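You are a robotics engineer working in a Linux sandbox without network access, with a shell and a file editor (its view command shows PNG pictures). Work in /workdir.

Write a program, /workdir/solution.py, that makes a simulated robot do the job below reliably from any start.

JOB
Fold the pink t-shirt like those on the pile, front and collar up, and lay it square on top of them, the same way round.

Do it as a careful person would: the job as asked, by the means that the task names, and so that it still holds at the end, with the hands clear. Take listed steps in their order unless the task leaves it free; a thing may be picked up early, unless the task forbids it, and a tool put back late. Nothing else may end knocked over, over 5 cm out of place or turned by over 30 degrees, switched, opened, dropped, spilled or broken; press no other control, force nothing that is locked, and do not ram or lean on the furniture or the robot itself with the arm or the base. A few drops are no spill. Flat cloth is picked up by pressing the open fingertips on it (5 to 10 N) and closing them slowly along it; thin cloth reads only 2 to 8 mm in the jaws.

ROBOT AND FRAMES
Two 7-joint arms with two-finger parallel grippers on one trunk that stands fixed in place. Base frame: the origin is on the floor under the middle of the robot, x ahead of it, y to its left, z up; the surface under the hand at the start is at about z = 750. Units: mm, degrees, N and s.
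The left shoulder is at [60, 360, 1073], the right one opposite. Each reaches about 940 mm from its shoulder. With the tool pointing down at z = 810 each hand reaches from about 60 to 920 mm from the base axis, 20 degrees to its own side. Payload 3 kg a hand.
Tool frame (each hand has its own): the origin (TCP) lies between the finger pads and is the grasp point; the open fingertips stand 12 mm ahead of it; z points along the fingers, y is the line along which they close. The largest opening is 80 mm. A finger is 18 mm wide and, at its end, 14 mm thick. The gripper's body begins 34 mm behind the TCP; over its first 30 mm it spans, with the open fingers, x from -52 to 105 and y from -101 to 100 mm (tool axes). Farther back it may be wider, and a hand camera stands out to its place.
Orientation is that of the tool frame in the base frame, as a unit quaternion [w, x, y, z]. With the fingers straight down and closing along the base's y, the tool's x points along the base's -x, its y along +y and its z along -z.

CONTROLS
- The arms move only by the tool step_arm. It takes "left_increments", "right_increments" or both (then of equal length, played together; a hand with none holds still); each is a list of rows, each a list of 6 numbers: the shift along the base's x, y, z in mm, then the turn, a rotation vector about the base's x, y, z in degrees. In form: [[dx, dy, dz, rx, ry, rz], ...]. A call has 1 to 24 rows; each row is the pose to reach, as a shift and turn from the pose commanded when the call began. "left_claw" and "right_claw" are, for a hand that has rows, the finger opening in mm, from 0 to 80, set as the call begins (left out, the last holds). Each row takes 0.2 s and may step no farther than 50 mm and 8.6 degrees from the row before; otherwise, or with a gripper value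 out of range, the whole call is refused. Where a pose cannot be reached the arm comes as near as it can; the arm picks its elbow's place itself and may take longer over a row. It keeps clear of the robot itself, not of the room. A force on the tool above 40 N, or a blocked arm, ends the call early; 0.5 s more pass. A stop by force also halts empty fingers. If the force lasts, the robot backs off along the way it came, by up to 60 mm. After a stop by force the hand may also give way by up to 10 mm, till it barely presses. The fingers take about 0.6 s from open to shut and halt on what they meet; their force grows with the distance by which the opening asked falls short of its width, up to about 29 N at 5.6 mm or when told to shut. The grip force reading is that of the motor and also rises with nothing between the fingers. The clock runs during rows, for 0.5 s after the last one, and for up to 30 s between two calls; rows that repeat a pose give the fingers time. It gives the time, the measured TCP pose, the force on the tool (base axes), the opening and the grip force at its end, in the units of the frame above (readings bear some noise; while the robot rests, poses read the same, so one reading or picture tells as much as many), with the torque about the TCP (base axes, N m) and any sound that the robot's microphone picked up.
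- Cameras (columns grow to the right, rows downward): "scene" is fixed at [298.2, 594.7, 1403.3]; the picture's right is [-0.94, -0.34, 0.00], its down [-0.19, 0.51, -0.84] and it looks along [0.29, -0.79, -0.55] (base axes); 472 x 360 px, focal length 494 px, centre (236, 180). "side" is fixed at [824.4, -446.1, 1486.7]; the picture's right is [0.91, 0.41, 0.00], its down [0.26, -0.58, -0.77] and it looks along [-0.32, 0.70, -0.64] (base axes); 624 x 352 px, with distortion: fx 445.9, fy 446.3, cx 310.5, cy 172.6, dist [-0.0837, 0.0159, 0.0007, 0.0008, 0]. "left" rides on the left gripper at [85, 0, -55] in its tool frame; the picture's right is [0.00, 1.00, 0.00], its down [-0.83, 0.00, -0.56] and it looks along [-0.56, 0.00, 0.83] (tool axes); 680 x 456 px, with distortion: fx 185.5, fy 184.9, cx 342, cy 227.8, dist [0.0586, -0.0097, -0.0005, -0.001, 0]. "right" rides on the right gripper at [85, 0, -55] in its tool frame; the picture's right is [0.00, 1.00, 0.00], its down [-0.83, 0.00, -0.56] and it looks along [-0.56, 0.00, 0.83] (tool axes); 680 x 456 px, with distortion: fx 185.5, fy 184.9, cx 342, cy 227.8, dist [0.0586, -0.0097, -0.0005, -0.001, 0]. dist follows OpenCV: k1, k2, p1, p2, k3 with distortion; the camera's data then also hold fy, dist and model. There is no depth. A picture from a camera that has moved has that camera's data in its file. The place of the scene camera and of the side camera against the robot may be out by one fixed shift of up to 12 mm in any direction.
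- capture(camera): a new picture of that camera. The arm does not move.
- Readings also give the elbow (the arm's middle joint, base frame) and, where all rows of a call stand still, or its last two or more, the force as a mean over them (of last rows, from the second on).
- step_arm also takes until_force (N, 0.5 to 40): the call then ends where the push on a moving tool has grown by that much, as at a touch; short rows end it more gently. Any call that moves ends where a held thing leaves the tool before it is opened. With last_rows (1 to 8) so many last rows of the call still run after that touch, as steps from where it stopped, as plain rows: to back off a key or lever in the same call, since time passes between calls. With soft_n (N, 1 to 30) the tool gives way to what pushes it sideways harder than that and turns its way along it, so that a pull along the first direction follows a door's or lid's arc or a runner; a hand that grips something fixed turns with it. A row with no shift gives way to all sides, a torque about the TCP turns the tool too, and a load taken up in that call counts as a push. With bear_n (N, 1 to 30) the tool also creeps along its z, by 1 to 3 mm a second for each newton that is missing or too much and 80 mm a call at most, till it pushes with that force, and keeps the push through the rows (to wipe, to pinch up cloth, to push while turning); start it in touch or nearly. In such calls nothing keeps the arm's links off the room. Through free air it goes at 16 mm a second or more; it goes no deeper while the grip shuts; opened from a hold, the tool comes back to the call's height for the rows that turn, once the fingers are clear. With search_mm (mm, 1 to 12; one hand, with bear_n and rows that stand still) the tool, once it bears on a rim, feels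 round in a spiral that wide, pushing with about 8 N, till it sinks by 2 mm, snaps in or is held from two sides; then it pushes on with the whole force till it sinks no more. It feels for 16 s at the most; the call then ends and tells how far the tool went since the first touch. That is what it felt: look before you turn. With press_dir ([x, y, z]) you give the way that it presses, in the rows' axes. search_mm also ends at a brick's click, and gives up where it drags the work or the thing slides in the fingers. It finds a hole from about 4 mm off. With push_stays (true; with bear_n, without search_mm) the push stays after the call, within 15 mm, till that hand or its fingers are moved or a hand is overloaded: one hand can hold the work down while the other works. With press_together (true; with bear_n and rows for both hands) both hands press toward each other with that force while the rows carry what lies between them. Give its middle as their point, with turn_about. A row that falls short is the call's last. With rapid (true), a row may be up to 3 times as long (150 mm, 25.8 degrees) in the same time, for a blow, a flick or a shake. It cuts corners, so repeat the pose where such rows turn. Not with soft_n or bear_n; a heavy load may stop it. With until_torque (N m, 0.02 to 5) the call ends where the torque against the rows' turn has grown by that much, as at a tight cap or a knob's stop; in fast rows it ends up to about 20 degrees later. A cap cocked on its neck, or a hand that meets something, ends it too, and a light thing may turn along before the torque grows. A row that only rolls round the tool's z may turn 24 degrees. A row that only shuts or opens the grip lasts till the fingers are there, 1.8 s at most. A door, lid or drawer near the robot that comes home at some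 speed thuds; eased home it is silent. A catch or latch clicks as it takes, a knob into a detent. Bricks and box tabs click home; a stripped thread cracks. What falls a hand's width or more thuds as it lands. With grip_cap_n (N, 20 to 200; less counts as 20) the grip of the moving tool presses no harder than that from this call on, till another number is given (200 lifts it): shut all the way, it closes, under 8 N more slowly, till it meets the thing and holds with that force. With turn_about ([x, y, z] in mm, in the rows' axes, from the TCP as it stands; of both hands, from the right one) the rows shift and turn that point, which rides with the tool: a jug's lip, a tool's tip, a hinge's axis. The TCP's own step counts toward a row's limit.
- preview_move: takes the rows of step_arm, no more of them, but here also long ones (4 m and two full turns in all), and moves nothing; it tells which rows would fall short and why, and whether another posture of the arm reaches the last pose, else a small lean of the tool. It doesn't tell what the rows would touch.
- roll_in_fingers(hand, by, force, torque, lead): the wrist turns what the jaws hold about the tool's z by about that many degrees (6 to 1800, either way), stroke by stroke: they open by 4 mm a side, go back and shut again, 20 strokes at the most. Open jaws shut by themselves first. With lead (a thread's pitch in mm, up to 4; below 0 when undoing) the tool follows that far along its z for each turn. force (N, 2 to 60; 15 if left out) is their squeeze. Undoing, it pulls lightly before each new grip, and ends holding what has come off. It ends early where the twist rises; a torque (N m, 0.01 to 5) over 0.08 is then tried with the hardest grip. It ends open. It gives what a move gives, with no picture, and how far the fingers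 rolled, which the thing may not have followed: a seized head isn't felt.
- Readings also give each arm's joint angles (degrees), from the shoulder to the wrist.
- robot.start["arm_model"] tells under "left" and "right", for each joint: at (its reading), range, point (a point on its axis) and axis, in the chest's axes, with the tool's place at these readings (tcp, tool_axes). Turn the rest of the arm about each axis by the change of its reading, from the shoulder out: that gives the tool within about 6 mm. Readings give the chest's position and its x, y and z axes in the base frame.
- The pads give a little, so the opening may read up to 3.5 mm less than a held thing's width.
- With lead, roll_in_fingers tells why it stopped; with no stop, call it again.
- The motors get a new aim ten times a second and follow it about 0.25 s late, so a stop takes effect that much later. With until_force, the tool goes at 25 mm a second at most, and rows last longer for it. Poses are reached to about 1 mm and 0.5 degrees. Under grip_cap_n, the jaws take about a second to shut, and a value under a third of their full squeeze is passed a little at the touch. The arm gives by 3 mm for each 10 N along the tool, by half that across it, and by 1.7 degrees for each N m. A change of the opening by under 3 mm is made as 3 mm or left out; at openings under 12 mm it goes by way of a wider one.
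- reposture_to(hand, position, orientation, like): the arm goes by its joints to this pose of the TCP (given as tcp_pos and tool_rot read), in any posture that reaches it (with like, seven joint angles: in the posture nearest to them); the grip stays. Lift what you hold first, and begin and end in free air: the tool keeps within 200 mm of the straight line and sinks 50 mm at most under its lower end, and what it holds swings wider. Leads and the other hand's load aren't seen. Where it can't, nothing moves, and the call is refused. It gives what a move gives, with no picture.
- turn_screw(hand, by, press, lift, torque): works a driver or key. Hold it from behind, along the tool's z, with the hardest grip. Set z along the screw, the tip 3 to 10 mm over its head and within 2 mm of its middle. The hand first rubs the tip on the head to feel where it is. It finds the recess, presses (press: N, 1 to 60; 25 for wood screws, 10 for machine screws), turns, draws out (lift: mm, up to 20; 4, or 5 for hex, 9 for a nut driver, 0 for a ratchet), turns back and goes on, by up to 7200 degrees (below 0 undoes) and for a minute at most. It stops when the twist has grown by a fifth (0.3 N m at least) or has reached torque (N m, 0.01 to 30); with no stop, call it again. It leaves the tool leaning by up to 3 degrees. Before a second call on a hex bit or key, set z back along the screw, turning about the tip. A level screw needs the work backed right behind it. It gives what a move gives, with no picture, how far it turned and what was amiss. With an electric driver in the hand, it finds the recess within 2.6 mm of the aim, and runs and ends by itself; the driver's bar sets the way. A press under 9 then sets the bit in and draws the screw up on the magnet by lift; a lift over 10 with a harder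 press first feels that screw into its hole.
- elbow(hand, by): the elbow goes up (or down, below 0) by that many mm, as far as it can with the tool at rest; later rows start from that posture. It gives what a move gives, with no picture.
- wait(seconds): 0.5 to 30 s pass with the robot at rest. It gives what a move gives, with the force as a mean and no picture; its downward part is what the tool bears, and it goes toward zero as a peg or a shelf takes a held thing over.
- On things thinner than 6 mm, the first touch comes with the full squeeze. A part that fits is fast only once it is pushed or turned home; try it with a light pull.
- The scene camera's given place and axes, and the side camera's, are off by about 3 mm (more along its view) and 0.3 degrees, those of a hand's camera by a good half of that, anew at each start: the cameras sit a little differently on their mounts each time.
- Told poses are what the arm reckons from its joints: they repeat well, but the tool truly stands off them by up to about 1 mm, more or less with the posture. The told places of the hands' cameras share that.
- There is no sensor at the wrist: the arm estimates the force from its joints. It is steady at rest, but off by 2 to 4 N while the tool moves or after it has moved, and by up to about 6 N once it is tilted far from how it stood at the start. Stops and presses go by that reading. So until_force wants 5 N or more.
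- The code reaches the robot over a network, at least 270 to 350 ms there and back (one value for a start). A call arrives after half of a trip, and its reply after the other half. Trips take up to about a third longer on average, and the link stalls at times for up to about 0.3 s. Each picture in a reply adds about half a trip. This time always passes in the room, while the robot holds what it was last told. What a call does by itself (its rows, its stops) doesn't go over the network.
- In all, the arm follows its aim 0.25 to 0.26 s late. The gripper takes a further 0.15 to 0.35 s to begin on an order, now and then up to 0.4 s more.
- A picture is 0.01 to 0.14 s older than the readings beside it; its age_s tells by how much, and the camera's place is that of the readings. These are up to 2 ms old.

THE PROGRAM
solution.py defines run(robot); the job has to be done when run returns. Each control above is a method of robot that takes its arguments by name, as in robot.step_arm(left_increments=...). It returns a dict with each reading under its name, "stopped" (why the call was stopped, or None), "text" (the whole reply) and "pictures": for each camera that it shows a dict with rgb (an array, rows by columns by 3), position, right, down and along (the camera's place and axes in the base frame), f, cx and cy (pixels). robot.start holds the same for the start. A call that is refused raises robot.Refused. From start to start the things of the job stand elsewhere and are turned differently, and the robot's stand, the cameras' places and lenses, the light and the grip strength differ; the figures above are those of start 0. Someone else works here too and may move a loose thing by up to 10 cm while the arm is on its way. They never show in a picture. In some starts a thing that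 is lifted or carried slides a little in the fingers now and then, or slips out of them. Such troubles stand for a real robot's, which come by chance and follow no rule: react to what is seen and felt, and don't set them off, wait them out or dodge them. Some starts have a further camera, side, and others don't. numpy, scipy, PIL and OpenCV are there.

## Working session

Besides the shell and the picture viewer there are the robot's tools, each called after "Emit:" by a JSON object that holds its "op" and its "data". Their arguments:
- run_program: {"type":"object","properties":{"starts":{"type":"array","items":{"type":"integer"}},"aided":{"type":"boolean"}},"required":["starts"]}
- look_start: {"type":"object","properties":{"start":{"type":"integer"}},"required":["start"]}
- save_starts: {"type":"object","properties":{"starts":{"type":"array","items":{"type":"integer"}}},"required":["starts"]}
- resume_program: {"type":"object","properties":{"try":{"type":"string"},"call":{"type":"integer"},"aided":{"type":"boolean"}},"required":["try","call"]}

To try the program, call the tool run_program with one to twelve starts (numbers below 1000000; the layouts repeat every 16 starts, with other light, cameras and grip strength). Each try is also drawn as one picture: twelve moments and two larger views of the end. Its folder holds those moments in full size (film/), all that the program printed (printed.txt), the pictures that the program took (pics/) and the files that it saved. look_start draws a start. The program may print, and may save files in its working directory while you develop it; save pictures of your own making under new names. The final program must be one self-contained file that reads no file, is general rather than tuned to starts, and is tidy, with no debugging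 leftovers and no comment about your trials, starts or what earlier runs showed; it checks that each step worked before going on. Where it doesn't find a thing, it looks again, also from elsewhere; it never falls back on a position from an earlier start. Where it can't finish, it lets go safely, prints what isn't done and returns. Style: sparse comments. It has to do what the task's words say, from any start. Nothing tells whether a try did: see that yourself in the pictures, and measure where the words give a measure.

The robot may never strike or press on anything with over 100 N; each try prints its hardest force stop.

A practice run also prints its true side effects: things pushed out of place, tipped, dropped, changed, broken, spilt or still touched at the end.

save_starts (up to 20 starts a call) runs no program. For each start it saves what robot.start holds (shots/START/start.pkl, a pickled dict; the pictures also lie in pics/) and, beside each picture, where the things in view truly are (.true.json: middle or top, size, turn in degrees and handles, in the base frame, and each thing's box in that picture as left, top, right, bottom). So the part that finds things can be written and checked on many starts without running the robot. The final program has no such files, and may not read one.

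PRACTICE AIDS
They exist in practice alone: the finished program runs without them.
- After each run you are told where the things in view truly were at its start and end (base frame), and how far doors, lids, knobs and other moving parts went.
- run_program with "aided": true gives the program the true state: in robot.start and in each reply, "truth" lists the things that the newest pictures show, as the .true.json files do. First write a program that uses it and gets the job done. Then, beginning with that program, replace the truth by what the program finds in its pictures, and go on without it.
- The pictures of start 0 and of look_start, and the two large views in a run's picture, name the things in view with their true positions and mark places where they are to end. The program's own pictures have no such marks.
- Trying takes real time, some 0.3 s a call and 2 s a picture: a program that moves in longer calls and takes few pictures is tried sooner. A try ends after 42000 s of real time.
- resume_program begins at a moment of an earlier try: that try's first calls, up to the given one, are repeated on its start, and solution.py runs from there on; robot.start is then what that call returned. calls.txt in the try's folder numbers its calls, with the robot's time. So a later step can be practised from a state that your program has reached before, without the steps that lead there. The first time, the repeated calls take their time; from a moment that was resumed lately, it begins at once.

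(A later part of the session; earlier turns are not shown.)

View /workdir/v/a.png

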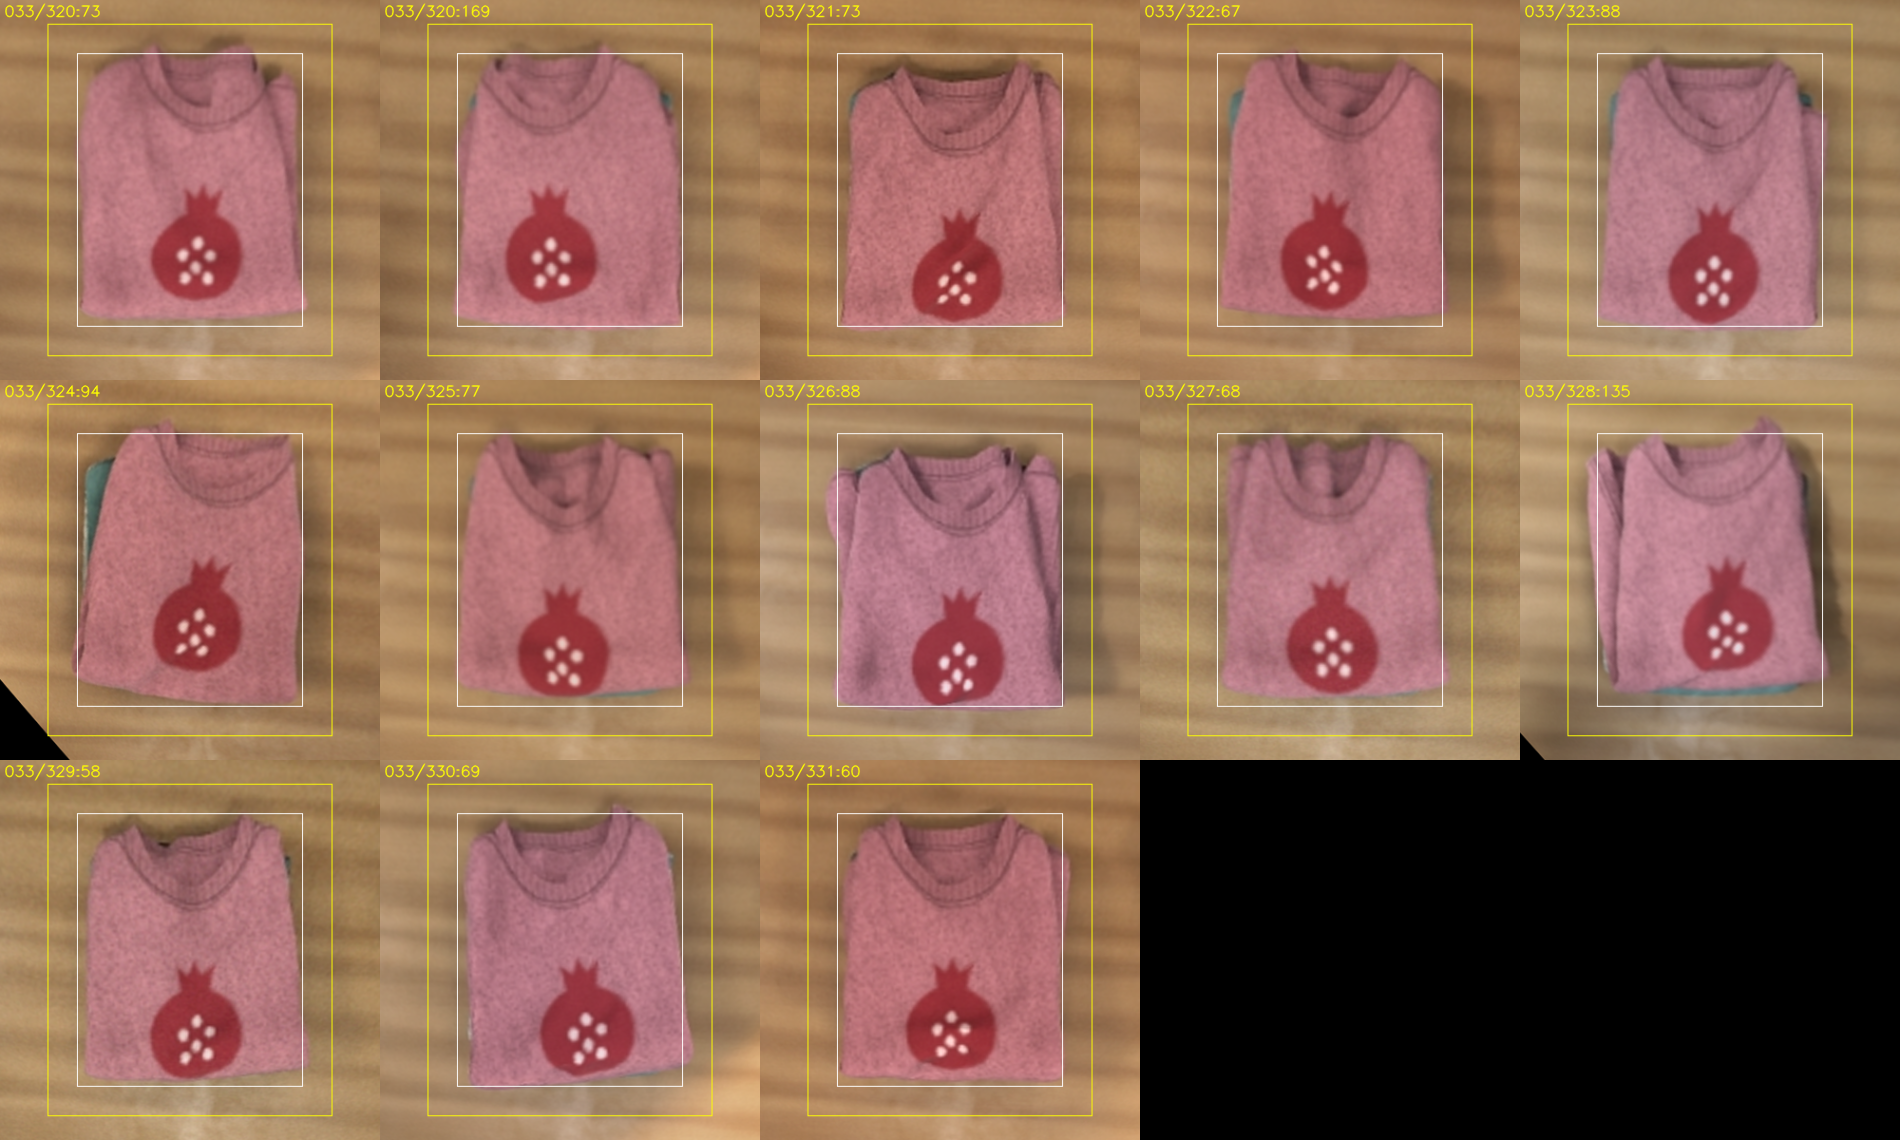

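```bash
cd /workdir && sed -n 1,480p solution.py
```

```text
"""Spread a crumpled t-shirt, fold it and stack it on the pile of folded ones."""
import itertools

import cv2
import numpy as np
from scipy import ndimage, optimize, stats
from scipy.spatial.transform import Rotation

LEFT, RIGHT = HANDS = ("left", "right")
OTHER = {LEFT: RIGHT, RIGHT: LEFT}
SIDE = {LEFT: 1.0, RIGHT: -1.0}
SHOULDER = {LEFT: np.array([60.0, 360.0, 1073.0]), RIGHT: np.array([60.0, -360.0, 1073.0])}
TABLE_Z = 750.0
FINGERTIP = 12.0
NEAREST = 290.0
PINCH_REACH, LOW_REACH, HIGH_REACH = 835.0, 865.0, 900.0
UPPER_ARM, FOREARM, WRIST, GRIPPER = 326.6, 392.8, 88.0, 207.0
DOWN = np.diag([-1.0, 1.0, -1.0])
HAND_RADIUS, WALL_GAP = 95.0, 14.0
SOFTNESS = 14.0
FELL_SHORT = "an arm fell short"

CELL = 2.0
GRID_X = np.arange(100.0, 1250.0, CELL)
GRID_Y = np.arange(-1000.0, 850.0, CELL)


class Trouble(Exception):
    """The job cannot go on."""


class Mishap(Exception):
    """A step failed and can be made good."""


class Blocked(Mishap):
    """An arm could not go where it was sent."""


# ---------------------------------------------------------------- geometry

def unit(v):
    v = np.asarray(v, float)
    return v / max(np.linalg.norm(v), 1e-9)


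def heading(v):
    return np.degrees(np.arctan2(v[1], v[0]))


def direction(angle):
    return np.array([np.cos(np.radians(angle)), np.sin(np.radians(angle))])


def normal(v):
    return np.array([-v[1], v[0]])


def wrap(angle, period=360.0):
    return (angle + period / 2) % period - period / 2


def turned(points, angle):
    d = direction(angle)
    return np.asarray(points, float) @ np.array([d, normal(d)])


def at(xy, height):
    return np.array([xy[0], xy[1], TABLE_Z + height])


def rotation(vector):
    return Rotation.from_rotvec(vector).as_matrix()


def tool(yaw, tilt=0.0):
    """Fingers down, camera behind them as seen along yaw; tilt swings them ahead."""
    return Rotation.from_euler("ZY", [yaw, -tilt], degrees=True).as_matrix() @ DOWN


def bearing(hand, xy):
    return heading(np.asarray(xy)[:2] - SHOULDER[hand][:2])


def radius(hand, xy):
    return np.linalg.norm(np.asarray(xy)[..., :2] - SHOULDER[hand][:2], axis=-1)


def wrist(hand, pos, rot):
    flange = pos - GRIPPER * rot[:, 2]
    arm = flange - SHOULDER[hand]
    return flange - WRIST * unit(arm - (arm @ rot[:, 2]) * rot[:, 2])


def slack(hand, pos, rot):
    """How far the wrist is from the limit of the stretched arm."""
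    return UPPER_ARM + FOREARM - np.linalg.norm(wrist(hand, pos, rot) - SHOULDER[hand])


def bulk(hand, pos, rot):
    """The middles and radii of balls that fill the forearm and the gripper."""
    x, y, z = rot.T
    joint, flange, palm = wrist(hand, pos, rot), pos - GRIPPER * z, pos - 65.0 * z
    span, ahead = np.linalg.norm(joint - SHOULDER[hand]), unit(joint - SHOULDER[hand])
    along = (UPPER_ARM ** 2 - FOREARM ** 2 + span ** 2) / (2 * span)
    upward = unit([0, 0, 1] - ahead[2] * ahead)
    elbow = SHOULDER[hand] + along * ahead + np.sqrt(max(UPPER_ARM ** 2 - along ** 2, 0)) * upward
    rods = [(elbow, joint, 62), (joint, flange, 62), (flange - 55 * z, pos - 110 * z, 54),
            (palm - 68 * y, palm + 68 * y, 34), (palm, palm + 85 * x, 26), (palm, pos, 22)]
    return np.vstack([np.linspace(a, b, 8) for a, b, _ in rods]), np.repeat([size for _, _, size in rods], 8)


def clearance(poses):
    (left, left_size), (right, right_size) = (bulk(hand, *poses[hand]) for hand in HANDS)
    return (np.linalg.norm(left[:, None] - right, axis=2) - left_size[:, None] - right_size).min()


def air_pose(hand, xy, height, yaw, tilt=0.0):
    """Fingertips at the given height; leans outward as the reach demands, and rises if the lean needs room."""
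    axis = np.append(-normal(direction(bearing(hand, xy))), 0.0)
    for lean in np.arange(0.0, min(75.0, 38.0 + 0.5 * height), 2.0):
        rot = rotation(axis * np.radians(lean)) @ tool(yaw, tilt)
        pos = at(xy, max(height, 2.0 * (lean - 19.0))) - FINGERTIP * rot[:, 2]
        if slack(hand, pos, rot) > 12:
            break
    return pos, rot


def press_pose(hand, xy, height, yaw, tilt=0.0):
    """Level fingertips at the given height; strays from the tilt and the yaw as the reach demands."""
    def deviation(option):
        return option[0] + (1.5 if tilt else 0.1) * abs(option[1] - tilt)

    for swerve, slant in sorted(itertools.product(range(0, 91, 10), range(-32, 21, 4)), key=deviation):
        rot = tool(yaw + np.clip(wrap(bearing(hand, xy) - yaw, 180.0), -swerve, swerve), slant)
        pos = at(xy, height + 7.0 * abs(np.sin(np.radians(slant)))) - FINGERTIP * rot[:, 2]
        if slack(hand, pos, rot) > 7:
            return pos, rot
    return air_pose(hand, xy, height, yaw)


def leaning_pose(hand, xy, height, way):
    """Level fingertips that lead along the way, with the camera on top."""
    middle = bearing(hand, xy) - SIDE[hand] * 45.0
    rot = tool(middle + np.clip(wrap(way + 180.0 - middle), -155, 155), -44.0)
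    return at(xy, height + 5.0) - FINGERTIP * rot[:, 2], rot


def raised(pose, rise):
    return pose[0] + [0.0, 0.0, rise], pose[1]


def twist(hand, xy, yaw):
    """How far the last joint stands from the middle of its range."""
    return abs(yaw - bearing(hand, xy) + SIDE[hand] * 45.0)


def unwound(hand, pos, rot):
    """The yaw of a pose, counted so that it stays within the last joint's range."""
    middle = bearing(hand, pos) - SIDE[hand] * 45.0
    return middle + wrap(heading(rot[:, 1]) - 90.0 - middle)


def easy_yaw(hand, xy, ridge, swing=0.0, goal=None, facing=None):
    """A yaw that pinches up a ridge of this heading and leaves room for a swing on the way to the goal."""
    def strain(yaw):
        worst = max(twist(hand, xy, yaw), twist(hand, xy if goal is None else goal, yaw + swing))
        liked, weight = (bearing(hand, xy) / 2, 25) if facing is None else (heading(facing - xy), 90)
        return worst + 5 * max(worst - 140, 0) - weight * np.cos(np.radians(yaw + swing / 2 - liked))

    return min(wrap(ridge, 180.0) + np.array([-180.0, 0.0, 180.0]), key=strain)


# ---------------------------------------------------------------- pictures

def project(pic, points):
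    d = points - pic["position"]
    depth = d @ pic["along"]
    ahead = depth > 1.0
    depth = np.where(ahead, depth, 1.0)
    x, y = d @ pic["right"] / depth, d @ pic["down"] / depth
    r2 = x * x + y * y
    if "dist" in pic:
        k1, k2, p1, p2, k3 = pic["dist"]
        gain = 1 + r2 * (k1 + r2 * (k2 + r2 * k3))
        x, y = (x * gain + 2 * p1 * x * y + p2 * (r2 + 2 * x * x),
                y * gain + p1 * (r2 + 2 * y * y) + 2 * p2 * x * y)
    ahead &= r2 < 5.5
    u = np.where(ahead, pic["cx"] + pic["f"] * x, -99.0)
    v = np.where(ahead, pic["cy"] + pic.get("fy", pic["f"]) * y, -99.0)
    return u.astype(np.float32), v.astype(np.float32)


def relief(pics, zone, heights):
    """The height at each point of a grid: that at which the grain of two pictures agrees best."""
    greys = [np.log(pic["rgb"].sum(axis=2, dtype=np.float32) + 12.0) for pic in pics]
    scores = []
    for height in heights:
        points = np.dstack([zone, np.full(zone.shape[:2], TABLE_Z + height)])
        agreement = 1.0
        for pic, grey in zip(pics, greys):
            flat = cv2.remap(grey, *project(pic, points), cv2.INTER_LINEAR)
            grain = cv2.GaussianBlur(flat, (0, 0), 1.0) - cv2.GaussianBlur(flat, (0, 0), 4.0)
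            agreement = agreement * grain / np.sqrt(cv2.GaussianBlur(grain * grain, (0, 0), 4.0) + 1e-5)
        scores.append(cv2.GaussianBlur(agreement, (0, 0), 6.0))
    return heights[np.argmax(scores, axis=0)]


def cells(xy):
    return (np.asarray(xy, float) - [GRID_X[0], GRID_Y[0]]) / CELL


def places(mask):
    return np.argwhere(mask) * CELL + [GRID_X[0], GRID_Y[0]]


def sample(grid, xy, outside=0.0):
    index = np.moveaxis(cells(xy), -1, 0)
    return ndimage.map_coordinates(grid, index.reshape(2, -1), order=1, cval=outside,
                                   output=float).reshape(index.shape[1:])


def drawn(polygon):
    mask = np.zeros((len(GRID_X), len(GRID_Y)), np.uint8)
    cv2.fillPoly(mask, [np.round(cells(polygon)[:, ::-1] * 16).astype(np.int32)], 1, shift=4)
    return mask > 0


def disc(radius):
    size = 2 * int(round(radius / CELL)) + 1
    return cv2.getStructuringElement(cv2.MORPH_ELLIPSE, (size, size))


def opened(mask, radius):
    return cv2.morphologyEx(mask.astype(np.uint8), cv2.MORPH_OPEN, disc(radius)) > 0


def closed(mask, radius):
    return cv2.morphologyEx(mask.astype(np.uint8), cv2.MORPH_CLOSE, disc(radius)) > 0


def grown(mask, radius):
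    return cv2.dilate(mask.astype(np.uint8), disc(radius)) > 0


def depth_inside(mask):
    """Signed distance to the mask's outline in mm, positive inside."""
    inner = cv2.distanceTransform(mask.astype(np.uint8), cv2.DIST_L2, 5)
    outer = cv2.distanceTransform((~mask).astype(np.uint8), cv2.DIST_L2, 5)
    return np.where(mask, inner - 0.5, 0.5 - outer) * CELL


def biggest(mask, within=None):
    count, labels = cv2.connectedComponents(mask.astype(np.uint8))
    sizes = np.bincount(labels[mask if within is None else mask & within], minlength=count)
    if count < 2 or sizes[1:].max() == 0:
        return np.zeros_like(mask)
    return labels == 1 + np.argmax(sizes[1:])


def outline(mask):
    contours, _ = cv2.findContours(mask.astype(np.uint8), cv2.RETR_EXTERNAL, cv2.CHAIN_APPROX_NONE)
    if not contours:
        raise Mishap("nothing is in view")
    return max(contours, key=len)[:, 0, ::-1] * CELL + [GRID_X[0], GRID_Y[0]]


def area(mask):
    return mask.sum() * CELL ** 2


class View:
    """A picture of a hand camera, laid onto a level plane and sorted by colour."""

    def __init__(self, pic, height=4.0):
        self.pic = pic
        step = 4
        x, y = np.meshgrid(GRID_X[0] + CELL * (np.arange(0, len(GRID_X) + step, step) + (step - 1) / 2),
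                           GRID_Y[0] + CELL * (np.arange(0, len(GRID_Y) + step, step) + (step - 1) / 2),
                           indexing="ij")
        coarse = project(pic, np.dstack([x, y, np.full(x.shape, TABLE_Z + height)]))
        u, v = (cv2.resize(m, None, fx=step, fy=step)[:len(GRID_X), :len(GRID_Y)] for m in coarse)
        rows, columns = pic["rgb"].shape[:2]
        solid = cv2.erode((coarse[0] > -90).astype(np.uint8), np.ones((3, 3), np.uint8))
        solid = cv2.resize(solid, None, fx=step, fy=step, interpolation=cv2.INTER_NEAREST)
        self.seen = ((u > 1) & (u < columns - 2) & (v > 1) & (v < 0.8 * rows)
                     & (solid[:len(GRID_X), :len(GRID_Y)] > 0))
        smooth = cv2.GaussianBlur(pic["rgb"].astype(np.float32), (0, 0), 0.6)
        self.rgb = cv2.remap(smooth, u, v, cv2.INTER_LINEAR)
        log = np.log(self.rgb + 4.0)
        red, blue = log[..., 0] - log[..., 1], log[..., 2] - log[..., 1]
        woody = self.seen & (red > 0.16) & (red < 0.42) & (blue < -0.24)
        if woody.sum() > 2000:
            red, blue = red + 0.25 - np.median(red[woody]), blue - 0.36 - np.median(blue[woody])
        self.red, self.blue, self.light = red, blue, log.mean(axis=2)
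        self.wood = self.seen & (red > 0.15) & (red < 0.5) & (blue < -0.17)
        self.pink = self.seen & (red > 0.24) & (blue >= -0.17) & (self.rgb[..., 0] > 25)
        self.printed = self.seen & (red > 0.85)
        self.teal = self.seen & (red < -0.11) & (np.abs(blue) < 0.2) & (self.rgb[..., 1] > 35)


# ---------------------------------------------------------------- arms

class Arms:
    def __init__(self, robot):
        self.robot = robot
        self.table = None
        self.last = robot.start
        self.pose = {hand: self.measured(hand) for hand in HANDS}
        self.jaws = {hand: self.gap(hand) for hand in HANDS}

    def measured(self, hand):
        w, x, y, z = self.last[hand + "_tool_rot"]
        return np.array(self.last[hand + "_tcp_pos"], float), Rotation.from_quat([x, y, z, w]).as_matrix()

    @property
    def time(self):
        return self.last["t"]

    def pos(self, hand):
        return self.pose[hand][0].copy()

    def yaw(self, hand):
        return unwound(hand, *self.pose[hand])

    def gap(self, hand):
        return self.last[hand + "_finger_gap"]

    def force(self, hand):
        return np.array(self.last[hand + "_force"], float)

    def shifted(self, hand, shift):
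        return self.pose[hand][0] + shift, self.pose[hand][1]

    def off_wall(self, hand, pos, rot):
        if self.table is None:
            return pos, rot
        middles, sizes = bulk(hand, pos, rot)
        excess = max(WALL_GAP - (self.table.to_wall(middles[:, :2]) - sizes).min(), 0.0)
        return pos - excess * np.append(self.table.back, 0.0), rot

    def rows(self, legs, stride):
        """A leg is {hand: pose}, with an own stride in mm if paired with one, or a number of rows to wait."""
        now, rows = dict(self.pose), []
        for leg in legs:
            if isinstance(leg, int):
                rows += [now] * leg
                continue
            leg, step = leg if isinstance(leg, tuple) else (leg, stride)
            goal = {**now, **leg}
            shift = {h: goal[h][0] - now[h][0] for h in HANDS}
            spin = {h: np.radians([0, 0, unwound(h, *now[h]) - unwound(h, *goal[h])]) for h in HANDS}
            tip = {h: Rotation.from_matrix(goal[h][1] @ (now[h][1] @ rotation(spin[h])).T).as_rotvec() for h in HANDS}
            swing = np.radians(8.2 if stride <= 50 else 20.0)
            count = int(np.ceil(max(max(np.linalg.norm(now[h][1] @ spin[h] + tip[h]) / swing,
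                                        np.linalg.norm(shift[h]) / step, 1) for h in HANDS)))
            for share in np.arange(1, count + 1) / count:
                rows.append({h: (now[h][0] + share * shift[h],
                                 rotation(share * tip[h]) @ now[h][1] @ rotation(share * spin[h])) for h in HANDS})
            now = goal
        return self.kept_off_wall(rows, 49.8 if stride <= 50 else 149.0)

    def kept_off_wall(self, rows, longest):
        """The rows moved clear of the wall, with more rows where that has lengthened a step."""
        now, kept = self.pose, []
        for row in rows:
            row = {h: self.off_wall(h, *row[h]) for h in HANDS}
            count = int(max(np.linalg.norm(row[h][0] - now[h][0]) for h in HANDS) // longest) + 1
            kept += [{h: (now[h][0] + share * (row[h][0] - now[h][0]), row[h][1]) for h in HANDS}
                     for share in np.arange(1, count + 1) / count]
            now = row
        return kept

    def increments(self, rows, hands):
        call = {}
        for hand in hands:
            pos, rot = self.pose[hand]
            call[hand + "_increments"] = [
                [*map(float, row[hand][0] - pos),
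                 *map(float, Rotation.from_matrix(row[hand][1] @ rot.T).as_rotvec(degrees=True))]
                for row in rows]
        return call

    def move(self, legs, jaws=None, stride=47.0, **options):
        """Play the legs; returns why the move ended early, or None."""
        rows, jaws = self.rows(legs, stride), jaws or {}
        if min(map(clearance, rows)) < min(0.0, clearance(self.pose) - 5.0):
            return "the arms would meet"
        self.jaws.update(jaws)
        hands = set(jaws)
        for leg in legs:
            if not isinstance(leg, int):
                hands |= set(leg[0] if isinstance(leg, tuple) else leg)
        if stride > 50:
            options["rapid"] = True
        for first in range(0, len(rows), 24):
            part = rows[first:first + 24]
            claws = {hand + "_claw": float(jaws[hand]) for hand in jaws if first == 0}
            self.last = self.robot.step_arm(**self.increments(part, hands), **claws, **options)
            astray = False
            for hand in hands:
                measured = self.measured(hand)
                off, aloft = np.linalg.norm(measured[0] - part[-1][hand][0]), measured[0][2] > TABLE_Z + 110
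                drifted = off > (2.8 if aloft else 14) or self.last["stopped"] or "bear_n" in options
                self.pose[hand] = measured if drifted else part[-1][hand]
                astray |= bool(off > 14)
            if self.last["stopped"] or (astray and "bear_n" not in options):
                return self.last["stopped"] or FELL_SHORT
        return None

    def untwist(self, hand, limit=80.0):
        """Bring an arm whose elbow or wrist has swung far out of its plane back to the plain posture."""
        joints = self.last[hand + "_joint angles"]
        if max(abs(joints[2]), abs(joints[4])) < limit:
            return
        pos, rot = self.pose[hand]
        x, y, z, w = Rotation.from_matrix(rot).as_quat()
        outward = bearing(hand, pos)
        lean = np.degrees(np.arcsin(rot[:2, 2] @ direction(outward)))
        like = [-SIDE[hand] * outward, 10.0, 0.0, 110.0, 0.0, 60.0 - lean, SIDE[hand] * (self.yaw(hand) - outward)]
        try:
            self.last = self.robot.reposture_to(hand=hand, position=pos.tolist(), orientation=[w, x, y, z],
                                                like=[float(angle) for angle in like])
            self.pose[hand] = self.measured(hand)
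        except self.robot.Refused:
            pass

    def picture(self, camera):
        return self.robot.capture(camera=camera)["pictures"][camera]


# ---------------------------------------------------------------- table

class Table:
    """Where the table's top is, how much of it is free, and where the wall behind it stands."""

    def __init__(self, views):
        wood = np.any([v.wood for v in views], axis=0)
        pink = np.any([v.pink for v in views], axis=0)
        top = biggest(opened(closed(wood, 4), 14))
        if area(top) < 1e5:
            raise Trouble("the table is not in view")
        hull = cv2.convexHull(outline(top).astype(np.float32))[:, 0]
        middle, size, angle = cv2.minAreaRect(hull)
        across = direction(angle + 90.0 * (size[0] > size[1]))
        self.top, self.back = drawn(hull), np.sign(across @ middle) * across
        self.wall = self.back @ middle + min(size) / 2
        shirt = biggest(opened(pink & ~wood & self.top, 10))
        bare = closed(top | (grown(shirt, 30) & self.top), 10)
        self.free = biggest(opened(bare, 90), shirt if shirt.any() else None)
        self.free = grown(self.free, 45) & bare
        self.room = depth_inside(self.free)

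    def best_place(self, margins, angles):
        """The spot and angle with the best soft minimum of margins(place), where place maps a point there."""
        spots = np.stack(np.meshgrid(np.arange(250.0, 950.0, 10.0), np.arange(-600.0, 650.0, 10.0)), -1).reshape(-1, 2)
        spots = spots[sample(self.room, spots, -999) > 0]
        best = (-np.inf, None, None)
        for angle in angles:
            listed = np.clip(margins(lambda *xy: spots + turned(xy, angle)), -900, 900)
            score = -SOFTNESS * np.log(np.exp(-listed / SOFTNESS).sum(axis=0))
            i = np.argmax(score)
            if score[i] > best[0]:
                best = (score[i], spots[i], angle)
        return best

    def space(self, xy, needed=0.0):
        return sample(self.room, xy, -999) - needed

    def to_wall(self, xy):
        return self.wall - xy @ self.back

    def reach(self, hand, xy, limit):
        r = radius(hand, xy)
        return np.min([limit - r, r - NEAREST, self.to_wall(xy) - HAND_RADIUS], axis=0)

    def path_reach(self, hand, start, goal):
        return np.minimum(self.reach(hand, start, PINCH_REACH), self.reach(hand, goal, LOW_REACH))

    def pair_reach(self, left, right, limit):
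```

```bash
cd /workdir && sed -n 481,950p solution.py
```

```text
        """How well both hands can be at these places at once: their reach, and how far they are from crossing."""
        rays = [(left + right) / 2 - SHOULDER[hand][:2] for hand in HANDS]
        ahead = sum(ray / np.linalg.norm(ray, axis=-1, keepdims=True).clip(min=1) for ray in rays)
        ahead, apart = ahead / np.linalg.norm(ahead, axis=-1, keepdims=True).clip(min=0.1), left - right
        abreast = ahead[..., 0] * apart[..., 1] - ahead[..., 1] * apart[..., 0]
        return np.min([self.reach(LEFT, left, limit), self.reach(RIGHT, right, limit), 0.8 * (abreast - 55.0)], axis=0)

    def shared_reach(self, first, second, limits):
        """The margin of the better way to share two paths between the hands."""
        return np.maximum(*[np.min([self.pair_reach(*stop) for stop in zip(left, right, limits)], axis=0)
                            for left, right in ((first, second), (second, first))])

    def roomy_place(self, xy):
        """The nearest place where a heap of cloth can lie."""
        points = places(self.room > min(130.0, 0.6 * self.room.max()))
        return points[np.argmin(np.linalg.norm(points - xy, axis=1))]


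# ---------------------------------------------------------------- shirt

# Half the outline of a spread t-shirt: x runs from the hem to the collar, y to the side.
HEM, ARMPIT, CUFF, SLEEVE, SHOULDER_SEAM, COLLAR, NAPE = np.array(
    [(-205, 157), (53, 157), (21, 208), (95, 245), (162, 152), (200, 54), (189, 25)], float)
HALF_OUTLINE = np.array([HEM, ARMPIT, CUFF, SLEEVE, SHOULDER_SEAM, COLLAR, NAPE])
BEND = 8.0
PRINT_AREA = 4500.0


def mirrored(point, side):
    return np.asarray(point, float) * [1.0, side]


def along_polygon(polygon, count):
    ring = np.vstack([polygon, polygon[:1]])
    way = np.append(0.0, np.cumsum(np.linalg.norm(np.diff(ring, axis=0), axis=1)))
    stops = np.linspace(0.0, way[-1], count, endpoint=False)
    return np.column_stack([np.interp(stops, way, ring[:, 0]), np.interp(stops, way, ring[:, 1])])


class Shirt:
    """The outline of a t-shirt that lies open, or with one crease, matched to what is seen."""

    ANCHOR = np.array([GRID_X.mean(), GRID_Y.mean()])
    POLYGON = np.vstack([HALF_OUTLINE, mirrored(HALF_OUTLINE[::-1], -1)])
    DEPTH = depth_inside(drawn(POLYGON + ANCHOR))
    RIM = along_polygon(POLYGON, 90)
    BODY = places(DEPTH > 0)[::37] - ANCHOR
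    NO_CREASE = (0.0, 400.0)
    PLAY = np.array([np.inf, np.inf, np.inf, 0.14, 0.14, np.inf, np.inf])

    def __init__(self, mask):
        self.mask, self.edge, self.depth = mask, outline(mask), depth_inside(mask)
        self.samples = along_polygon(self.edge, 110)
        fits = [self.refine(start) for start in self.search()]
        self.error, values = min(fits, key=lambda fit: fit[0] + 0.8 * (fit[1][6] < 400))
        self.centre, self.angle, self.scale, self.crease = values[:2], values[2], values[3:5], values[5:]

    @classmethod
    def inside(cls, points, crease):
        n = direction(crease[0])
        gap = crease[1] - points @ n
        layers = [sample(cls.DEPTH, p + cls.ANCHOR, -200) for p in (points, points + (2 * gap + BEND)[..., None] * n)]
        return np.minimum(np.maximum(*layers), gap)

    @staticmethod
    def creased(points, crease):
        n = direction(crease[0])
        over = np.clip(points @ n - crease[1], 0.0, None)
        return points - (over + np.clip(over - BEND, 0.0, None))[..., None] * n

    def search(self):
        middle, size, samples = places(self.mask).mean(axis=0), area(self.mask), self.samples[::2]
        angles = np.arange(0.0, 360.0, 10.0)
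        turns = np.array([turned(samples - middle, -angle) for angle in angles])
        found = []
        for crease in [self.NO_CREASE] + [(a, d) for a in range(0, 360, 15) for d in range(5, 200, 27)]:
            points = self.creased(self.BODY, crease)
            single = (points == self.BODY).all(axis=1) | (sample(self.DEPTH, points + self.ANCHOR) < 0)
            if crease != self.NO_CREASE and abs(single.sum() * 37 * CELL ** 2 / size - 1) > 0.2:
                continue
            centre = points[single].mean(axis=0)
            errors = np.abs(self.inside(turns + centre, crease)).clip(max=40).mean(axis=1)
            angle = angles[np.argmin(errors)]
            found.append((errors.min(), np.array([*(middle - turned(centre, angle)), angle, 1.0, 1.0, *crease])))
        return [found[0][1]] + [start for _, start in sorted(found[1:], key=lambda f: f[0])[:7]]

    def refine(self, start):
        free = 5 if start[6] >= 400 else 7

        def misfit(values):
            v = np.append(values, start[free:])
            seen = self.inside(turned(self.samples - v[:2], -v[2]) / v[3:5], v[5:])
            rim = sample(self.depth, v[:2] + turned(self.creased(self.RIM, v[5:]) * v[3:5], v[2]), -200)
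            return np.concatenate([seen, rim.clip(max=0), np.repeat(v[3:5] - 1, 12) * 90])

        fit = optimize.least_squares(misfit, start[:free], loss="soft_l1", f_scale=4.0, max_nfev=25, ftol=1e-3,
                                     x_scale=[5, 5, 1.5, 0.02, 0.02, 2, 5][:free],
                                     bounds=(1 - self.PLAY[:free], 1 + self.PLAY[:free]))
        return np.abs(fit.fun[:-24]).clip(max=40).sum() / len(self.samples), np.append(fit.x, start[free:])

    def beyond(self, points):
        return points @ direction(self.crease[0]) - self.crease[1]

    def place(self, points):
        return self.centre + turned(self.creased(np.asarray(points, float), self.crease) * self.scale, self.angle)

    def corner(self, point):
        """Where this corner of the shirt is, if it stands out of the outline by itself."""
        guess = self.place(point)
        tip = tip_near(self.mask, guess, guess - self.edge.mean(axis=0))
        twin = point - 2 * self.beyond(point) * direction(self.crease[0])
        covered = sample(self.DEPTH, twin + self.ANCHOR, -200) > 4 and abs(self.beyond(point)) > 25
        others = [mirrored(p, side) for p in (HEM, SLEEVE) for side in (1, -1)]
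        crowded = np.sort(np.linalg.norm(self.place(others) - guess, axis=1))[1] < 66
        angle = corner_angle(self.mask, tip)
        blunt = angle > (150 if self.error < 7.5 else 125)
        astray = np.linalg.norm(tip - guess) > (55 if angle < 85 and self.error < 6 else 40)
        return None if self.error > 9.5 or covered or crowded or blunt or astray else tip


def tip_near(mask, guess, outward):
    edge = outline(mask)
    gaps = np.linalg.norm(edge - guess, axis=1)
    near = edge[gaps < gaps.min() + 28]
    scores = near @ unit(outward)
    return near[scores > scores.max() - 1.5].mean(axis=0)


def corner_angle(mask, tip):
    return 360.0 * np.mean(sample(mask, tip + 45.0 * direction(np.arange(0.0, 360.0, 4.0)).T))


def sharp_corners(mask):
    """The pointed places of an outline with their angles, the sharpest first."""
    ring = along_polygon(outline(mask), 300)
    angles, found = np.array([corner_angle(mask, p) for p in ring]), []
    for i in np.argsort(angles):
        if angles[i] < 118 and all(np.linalg.norm(ring[i] - tip) > 45 for tip, _ in found):
            found.append((ring[i], angles[i]))
    return found


class Piece:
    """Cloth on the table, measured along and across its own heading."""

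    def see(self, mask):
        self.mask, self.points = mask, turned(places(mask) - self.centre, -self.angle)

    def place(self, *xy):
        return self.centre + turned(xy, self.angle)

    def extent(self, axis, sign, middle, span):
        band = self.points[np.abs(self.points[:, 1 - axis] - middle) < span]
        if len(band) < 10:
            raise Mishap("the shirt is not where it was laid")
        return sign * np.percentile(sign * band[:, axis], 99.6)

    def end(self, sign, across=0.0, span=10.0):
        return self.extent(0, sign, across, span)

    def side(self, sign, along, span=14.0):
        return self.extent(1, sign, along, span)


class Trunk(Piece):
    """The body of a shirt that lies open, whatever its sleeves do."""

    def __init__(self, shirt):
        def on_sleeve(points):
            return (np.abs(points[:, 1]) > 148) & (points[:, 0] > 10)

        def misfit(v):
            local = turned(shirt.samples - v[:2], -v[2]) / v[3:]
            seen = sample(Shirt.DEPTH, local + Shirt.ANCHOR, -200)
            rim = sample(shirt.depth, v[:2] + turned(Shirt.RIM[~on_sleeve(Shirt.RIM)] * v[3:], v[2]), -200)
            seen = np.where(on_sleeve(local), seen.clip(max=0), seen)
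            return np.concatenate([seen, rim.clip(max=0), (v[3:] - 1) * 100])

        middle = places(shirt.mask).mean(axis=0)
        fit = min((optimize.least_squares(misfit, [*middle, angle, 1, 1], loss="soft_l1", f_scale=4.0, max_nfev=25,
                                          ftol=1e-3, x_scale=[5, 5, 1.5, 0.02, 0.02])
                   for angle in shirt.angle + np.arange(0, 360, 90)), key=lambda fit: fit.cost)
        self.centre, self.angle, self.scale = fit.x[:2], fit.x[2], fit.x[3:]
        self.error = np.abs(fit.fun[:-2]).sum() / len(shirt.samples)
        self.see(shirt.mask)

    def hem_corner(self, side):
        zone = self.points[self.points[:, 0] < -110]
        scores = zone @ [-0.45, side]
        return self.place(*zone[scores > scores.max() - 2.5].mean(axis=0))

    def sleeve_end(self, side):
        band = self.points[np.abs(self.points[:, 0] - 85) < 55]
        outer = band[side * band[:, 1] > side * self.side(side, 85, 55) - 10]
        return np.array([outer[:, 0].mean(), side * (side * outer[:, 1]).max()])


class Slab(Piece):
    """A folded, roughly oblong piece whose length runs near the given heading."""

    def __init__(self, mask, angle):
        core = biggest(opened(mask, 24))
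        if not core.any():
            raise Mishap("the folded shirt is not in view")
        middle, _, turn = cv2.minAreaRect(outline(core).astype(np.float32))
        self.angle = angle + wrap(turn - angle, 90.0)
        self.centre = np.array(middle)
        for _ in range(2):
            self.see(core)
            low, high = self.end(-1, span=60), self.end(1, span=60)
            stations = np.arange(low + 25, high - 35, 6.0)
            if len(stations) < 5:
                raise Mishap("the folded shirt is too short")
            left, right = (np.array([self.side(side, x, 4) for x in stations]) for side in (1, -1))
            slope, offset = stats.theilslopes((left + right) / 2, stations, method="joint")[:2]
            self.centre = self.place((low + high) / 2, offset + slope * (low + high) / 2)
            self.angle += np.degrees(np.arctan(slope))
        self.see(mask)
        low, high = self.end(-1, span=60), self.end(1, span=60)
        self.centre = self.place((low + high) / 2, 0)
        self.length, self.width = high - low + CELL, np.median(left - right) + CELL
        self.see(mask)
        self.overhang = (np.abs(self.points) - [self.length / 2, self.width / 2]).max()
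        self.fill = area(mask) / (self.length * self.width)
        self.size = np.array([self.length, self.width])

    def corners(self):
        return self.centre + turned(self.size / 2 * [(1, 1), (1, -1), (-1, -1), (-1, 1)], self.angle)

    def grid(self, along, across):
        return self.centre + turned(np.stack(np.meshgrid(along, across, indexing="ij"), -1), self.angle)

    def furrows(self, view):
        """How dark the valleys in the middle of the top are, leaving out the print and the collar."""
        shade = cv2.GaussianBlur(np.log(view.rgb[..., 0] + 4.0), (0, 0), 1.0)
        zone = self.grid(np.linspace(20, self.length - 60, 80) - self.length / 2, np.linspace(-55, 55, 56))
        zone = zone[sample(grown(closed(view.printed, 8), 6), zone) < 0.1]
        return np.percentile(sample(cv2.morphologyEx(shade, cv2.MORPH_BLACKHAT, disc(20)), zone), 97)

    def print_hidden(self, view):
        """The share of the print on the chest that is lost in pleats."""
        shown = ndimage.binary_fill_holes(biggest(closed(view.printed & self.mask, 10)))
        return 1 - area(shown) / PRINT_AREA

    def collar_offset(self, view):
        """How far to the side of the middle the arc of the collar lies."""
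        shade = cv2.GaussianBlur(np.log(view.rgb[..., 0] + 4.0), (0, 0), 0.6)
        seams = cv2.morphologyEx(shade, cv2.MORPH_BLACKHAT, disc(6)).clip(max=0.2)
        depth, middle, bend, across = np.meshgrid(np.arange(38.0, 92.0, 1.5), np.arange(-54.0, 55.0, 2.0),
                                                  np.arange(0.007, 0.022, 0.002), np.linspace(-42, 42, 29))
        arcs = np.stack([self.length / 2 - depth + bend * across ** 2, middle + across], -1)
        return middle[..., 0].flat[np.argmax(sample(seams, self.centre + turned(arcs, self.angle)).mean(axis=-1))]

    def crest(self, pics):
        """How high the thick part, from the crease to the chest, rises above the table."""
        along, across = self.size / 2 - 10
        zone = self.grid(np.arange(-along, 25.0, 1.5), np.arange(-across, across, 1.5))
        heights = relief(pics, zone, np.arange(20.0, 140.0, 3.0))
        jumps = ndimage.binary_dilation(ndimage.morphological_gradient(heights, size=3) > 10, iterations=10)
        matched = heights[(sample(depth_inside(self.mask), zone) > 12) & (heights < 116) & ~jumps]
        return np.percentile(matched, 98) if len(matched) else np.inf


class Pile(Slab):
    """The topmost folded shirt: its middle, size and the heading of its collar."""

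    HEIGHT, RIM_HEIGHT = 40.0, 32.0
    ROUNDING = 10.0

    @classmethod
    def seen_in(cls, view):
        mask = biggest(opened(closed(view.teal, 4), 10))
        if 2.5e4 < area(mask) < 6e4 and not (grown(mask, 8) & ~view.seen).any():
            return cls(view, mask)
        return None

    def __init__(self, view, mask):
        _, size, angle = cv2.minAreaRect(outline(mask).astype(np.float32))
        super().__init__(mask, angle + 90.0 * (size[1] > size[0]))
        angle = self.angle
        detail = np.abs(view.light - cv2.GaussianBlur(view.light, (0, 0), 5))
        zone = np.stack(np.meshgrid(np.linspace(-75, -25, 25) + self.length / 2, np.linspace(-55, 55, 45)), -1)
        self.angle = max((angle, angle + 180.0), key=lambda a: sample(detail, self.centre + turned(zone, a)).mean())
        self.size = self.size + self.ROUNDING
        self.centre = self.place(5.0, 0.0)


# ---------------------------------------------------------------- job

# A grip: distance from the side edge, distance from the end edge, opening of the jaws.
HEM_HOLD = (13.0, 20.0, 38.0)
HEM_FOLD = (18.0, 14.0, 34.0)
SLEEVE_FOLD = (22.0, 0.0, 38.0)
END_FOLD = (20.0, 21.0, 42.0)
SWEEP, DRAW, STROKE, UNCURL = 55.0, 70.0, 32.0, 90.0
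SLEEVE_SHIFT, SLEEVE_BOW, SLEEVE_ARCH = 15.0, 15.0, 0.25
SLEEVE_TAKEUP, HEM_TAKEUP, HALF_TAKEUP = 9.0, 11.0, 18.0
COLLAR_TO_CUFFS = 140.0
SIDE_SPAN, SLEEVE_SPAN = (235.0, 362.0), (372.0, 478.0)
# The widest stretch between two corners: as a rule, and once the cloth has slipped.
STRETCH = {"diagonal": (552.0, 505.0), "sleeves": (480.0, 462.0), "corners": (552.0, 335.0)}
LAY_REACH = 830.0
PUSH_HEIGHT, PUSH_STAGE = 3.3, 150.0
FUSSY_UNTIL, REFOLD_UNTIL, SPREAD_UNTIL = 340.0, 520.0, 800.0


class Grip:
    def __init__(self, xy, ridge, opening, tilt=0.0):
        self.xy, self.ridge, self.opening, self.tilt = np.asarray(xy, float), ridge, opening, tilt


def tip_grip(mask, tip):
    points = places(mask)
    near = points[np.linalg.norm(points - tip, axis=1) < 45]
    inward = unit((near if len(near) > 10 else points).mean(axis=0) - tip)
    return Grip(tip + 17.0 * inward, heading(inward), 42.0)


def in_turn(goal, now, far_first):
    """Legs to the goal; of two hands one behind the other, each goes while the other is out of its way."""
    if len(goal) == 2:
        apart = now[LEFT][0] - now[RIGHT][0]
        if abs(apart[0]) > apart[1]:
            return [{h: goal[h]} for h in sorted(HANDS, key=lambda h: now[h][0][0], reverse=far_first)]
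    return [goal]


class Job:
    def __init__(self, robot):
        self.arms = Arms(robot)
        self.views = [View(robot.start["pictures"][hand]) for hand in HANDS]
        self.table = self.pile = self.home = None
        self.spot = np.array([550.0, 0.0])
        self.tries = 0
        self.lays, self.tips = [], []
        self.tangled = self.slipped = self.pile_drawn = False

    def move(self, *args, **options):
        why = self.arms.move(*args, **options)
        if why:
            raise Mishap(why) if "held thing" in why else Blocked(why)

    def holds(self, hand):
        return self.arms.jaws[hand] == 0 and 0.7 < self.arms.gap(hand) < 28

    def holders(self):
        return [hand for hand in HANDS if self.holds(hand)]

    def check_hold(self, hands):
        if not all(self.holds(hand) for hand in hands):
            raise Mishap("the cloth slipped out")

    # ---- looking

    def cloth(self, views):
        pink = np.any([v.pink for v in views], axis=0) & ~np.any([v.wood for v in views], axis=0)
        return biggest(closed(opened(pink, 3), 4), grown(self.table.top, 20))

    def look_pose(self, hand, xy, height=400.0):
        out = np.asarray(xy, float) - SHOULDER[hand][:2]
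        out = unit(out) * np.clip(np.linalg.norm(out), 430, 740)
        return air_pose(hand, SHOULDER[hand][:2] + out, height, 0.0, -12.0)

    def aside(self, hand, xy):
        return {hand: self.look_pose(hand, xy + [-40, SIDE[hand] * 380])}

    def look(self, centre, before=(), jaws=None):
        self.spot = np.asarray(centre, float)
        goal = {h: self.look_pose(h, self.spot + [15, SIDE[h] * 180]) for h in HANDS}
        self.move([*before, *in_turn(goal, self.arms.pose, True)], jaws, 130)
        for hand in HANDS:
            self.arms.untwist(hand)
        self.views = [View(self.arms.picture(hand)) for hand in HANDS]
        return self.cloth(self.views)

    def let_go(self, centre, hands=HANDS, opening=46, sweep=None):
        """Open the fingers, stroke the pinched edge flat on the way to the sweep's poses, rise and look."""
        ends = sweep or {h: self.arms.pose[h] for h in hands}
        rise = {h: raised(pose, 70) for h, pose in ends.items()}
        return self.look(centre, [1, *[(sweep, 20)] * bool(sweep), (rise, 35)], dict.fromkeys(hands, opening))

    def survey(self):
        views = list(self.views)
        self.table = Table(views)
        mask = self.cloth(views)
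        self.look(places(mask if area(mask) > 5000 else self.table.free).mean(axis=0))
        self.table = self.arms.table = Table(views + self.views)
        return self.cloth(self.views)

    def front_up(self, mask):
        prints = np.any([v.printed for v in self.views], axis=0)
        return area(opened(closed(prints & mask, 6), 6)) > 1300

    def find_shirt(self):
        middle = places(self.table.free).mean(axis=0)
        for centre in (middle, (middle + self.pile.centre) / 2, middle + [0, 200]):
            mask = self.look(centre)
            if area(mask) > 8000:
                return mask
        raise Trouble("the pink t-shirt is not in view")

    def view_from_above(self, xy, height, hand=None):
        hand = hand or min(HANDS, key=lambda h: radius(h, xy))
        crowded = np.linalg.norm(self.arms.pos(OTHER[hand])[:2] - xy) < 300 and not self.holds(OTHER[hand])
        self.move([*[self.aside(OTHER[hand], xy)] * bool(crowded),
                   {hand: self.look_pose(hand, xy + [50, 0], 330)}], stride=130)
        return View(self.arms.picture(hand), height)

    def teal_spot(self, views):
        teal = biggest(opened(np.any([v.teal for v in views], axis=0) & grown(self.table.top, 60), 10))
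        return places(teal).mean(axis=0) if area(teal) > 4000 else None

    def find_pile(self, near=None, hand=None):
        for shift in ((0, -400), (150, -600), (200, -250), (0, 300)):
            view = self.view_from_above(self.spot + shift if near is None else near, Pile.RIM_HEIGHT, hand)
            pile, near = Pile.seen_in(view), self.teal_spot([view])
            if pile:
                self.pile = pile
                return
        raise Trouble("the pile is not in view")

    # ---- pinching

    def press(self, grips, yaws, top, others=None):
        def leg(height):
            return {h: press_pose(h, g.xy, height, yaws[h], g.tilt) for h, g in grips.items()}

        down = leg(top - 2.5)
        above = [{h: raised(pose, rise) for h, pose in down.items()} for rise in (100, 30, 10)]
        descent = [(above[1], 72), (above[2], 21), (down, 7)]
        why = self.arms.move([*in_turn({**above[0], **(others or {})}, {**down, **(others or {})}, False), *descent],
                             {h: g.opening for h, g in grips.items()}, 130)
        if why == FELL_SHORT and all(30 < np.linalg.norm(self.arms.pos(h) - down[h][0]) < 125 for h in grips):
            why = self.arms.move(descent)
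        if why and any(np.linalg.norm(self.arms.pos(h) - down[h][0]) > 12 for h in grips):
            raise Blocked(why)
        for step in (2.0, 2.5, 3.0, 3.5, 4.0, 4.0, 4.0):
            push = {h: self.arms.force(h)[2] for h in grips}
            rise = {h: -step if f < 3.0 else (f - 8) / 7 if f > 14 else 0.0 for h, f in push.items()}
            if not any(rise.values()):
                break
            self.arms.move([{h: self.arms.shifted(h, [0, 0, rise[h]]) for h in grips}])

    def pinch(self, grips, yaws=None, top=3.0, others=None, inward=None):
        yaws = yaws or {h: easy_yaw(h, g.xy, g.ridge) for h, g in grips.items()}
        for _ in range(2):
            self.press(grips, yaws, top, others)
            if self.arms.move([1], dict.fromkeys(grips, 0)):
                self.move([1], dict.fromkeys(grips, 0))
            grips = {h: Grip(g.xy + (0 if inward is None else 7 * inward), g.ridge, min(g.opening + 8, 80.0), g.tilt)
                     for h, g in grips.items() if not self.holds(h)}
            if not grips:
                return
        raise Mishap("the fingers closed on nothing")

    # ---- spreading

    def pick_up(self, mask):
        """Pinch the shirt anywhere, on the table if it can be had there, else on the pile."""
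        over_pile = depth_inside(self.pile.mask)
        depth = np.min([depth_inside(mask), self.table.room + 15, -over_pile - 30], axis=0)
        top, opening = (15.0, 42.0) if area(mask) < 5.5e4 else (7.0, 50.0)
        if depth.max() < 20 and (mask & (over_pile > 20)).any():
            depth, top, opening = np.minimum(depth_inside(mask), over_pile - 10), Pile.HEIGHT + 14, 32.0
        if depth.max() < 5:
            raise Trouble("the pink t-shirt lies where it cannot be picked up")
        points = places(depth > min(35.0, 0.7 * depth.max()))
        nearest = sorted(HANDS, key=lambda h: radius(h, points.mean(axis=0)))
        able = [h for h in nearest if self.table.reach(h, points, 790).max() > 0] or nearest[:1]
        hand = able[self.tries % len(able)]
```

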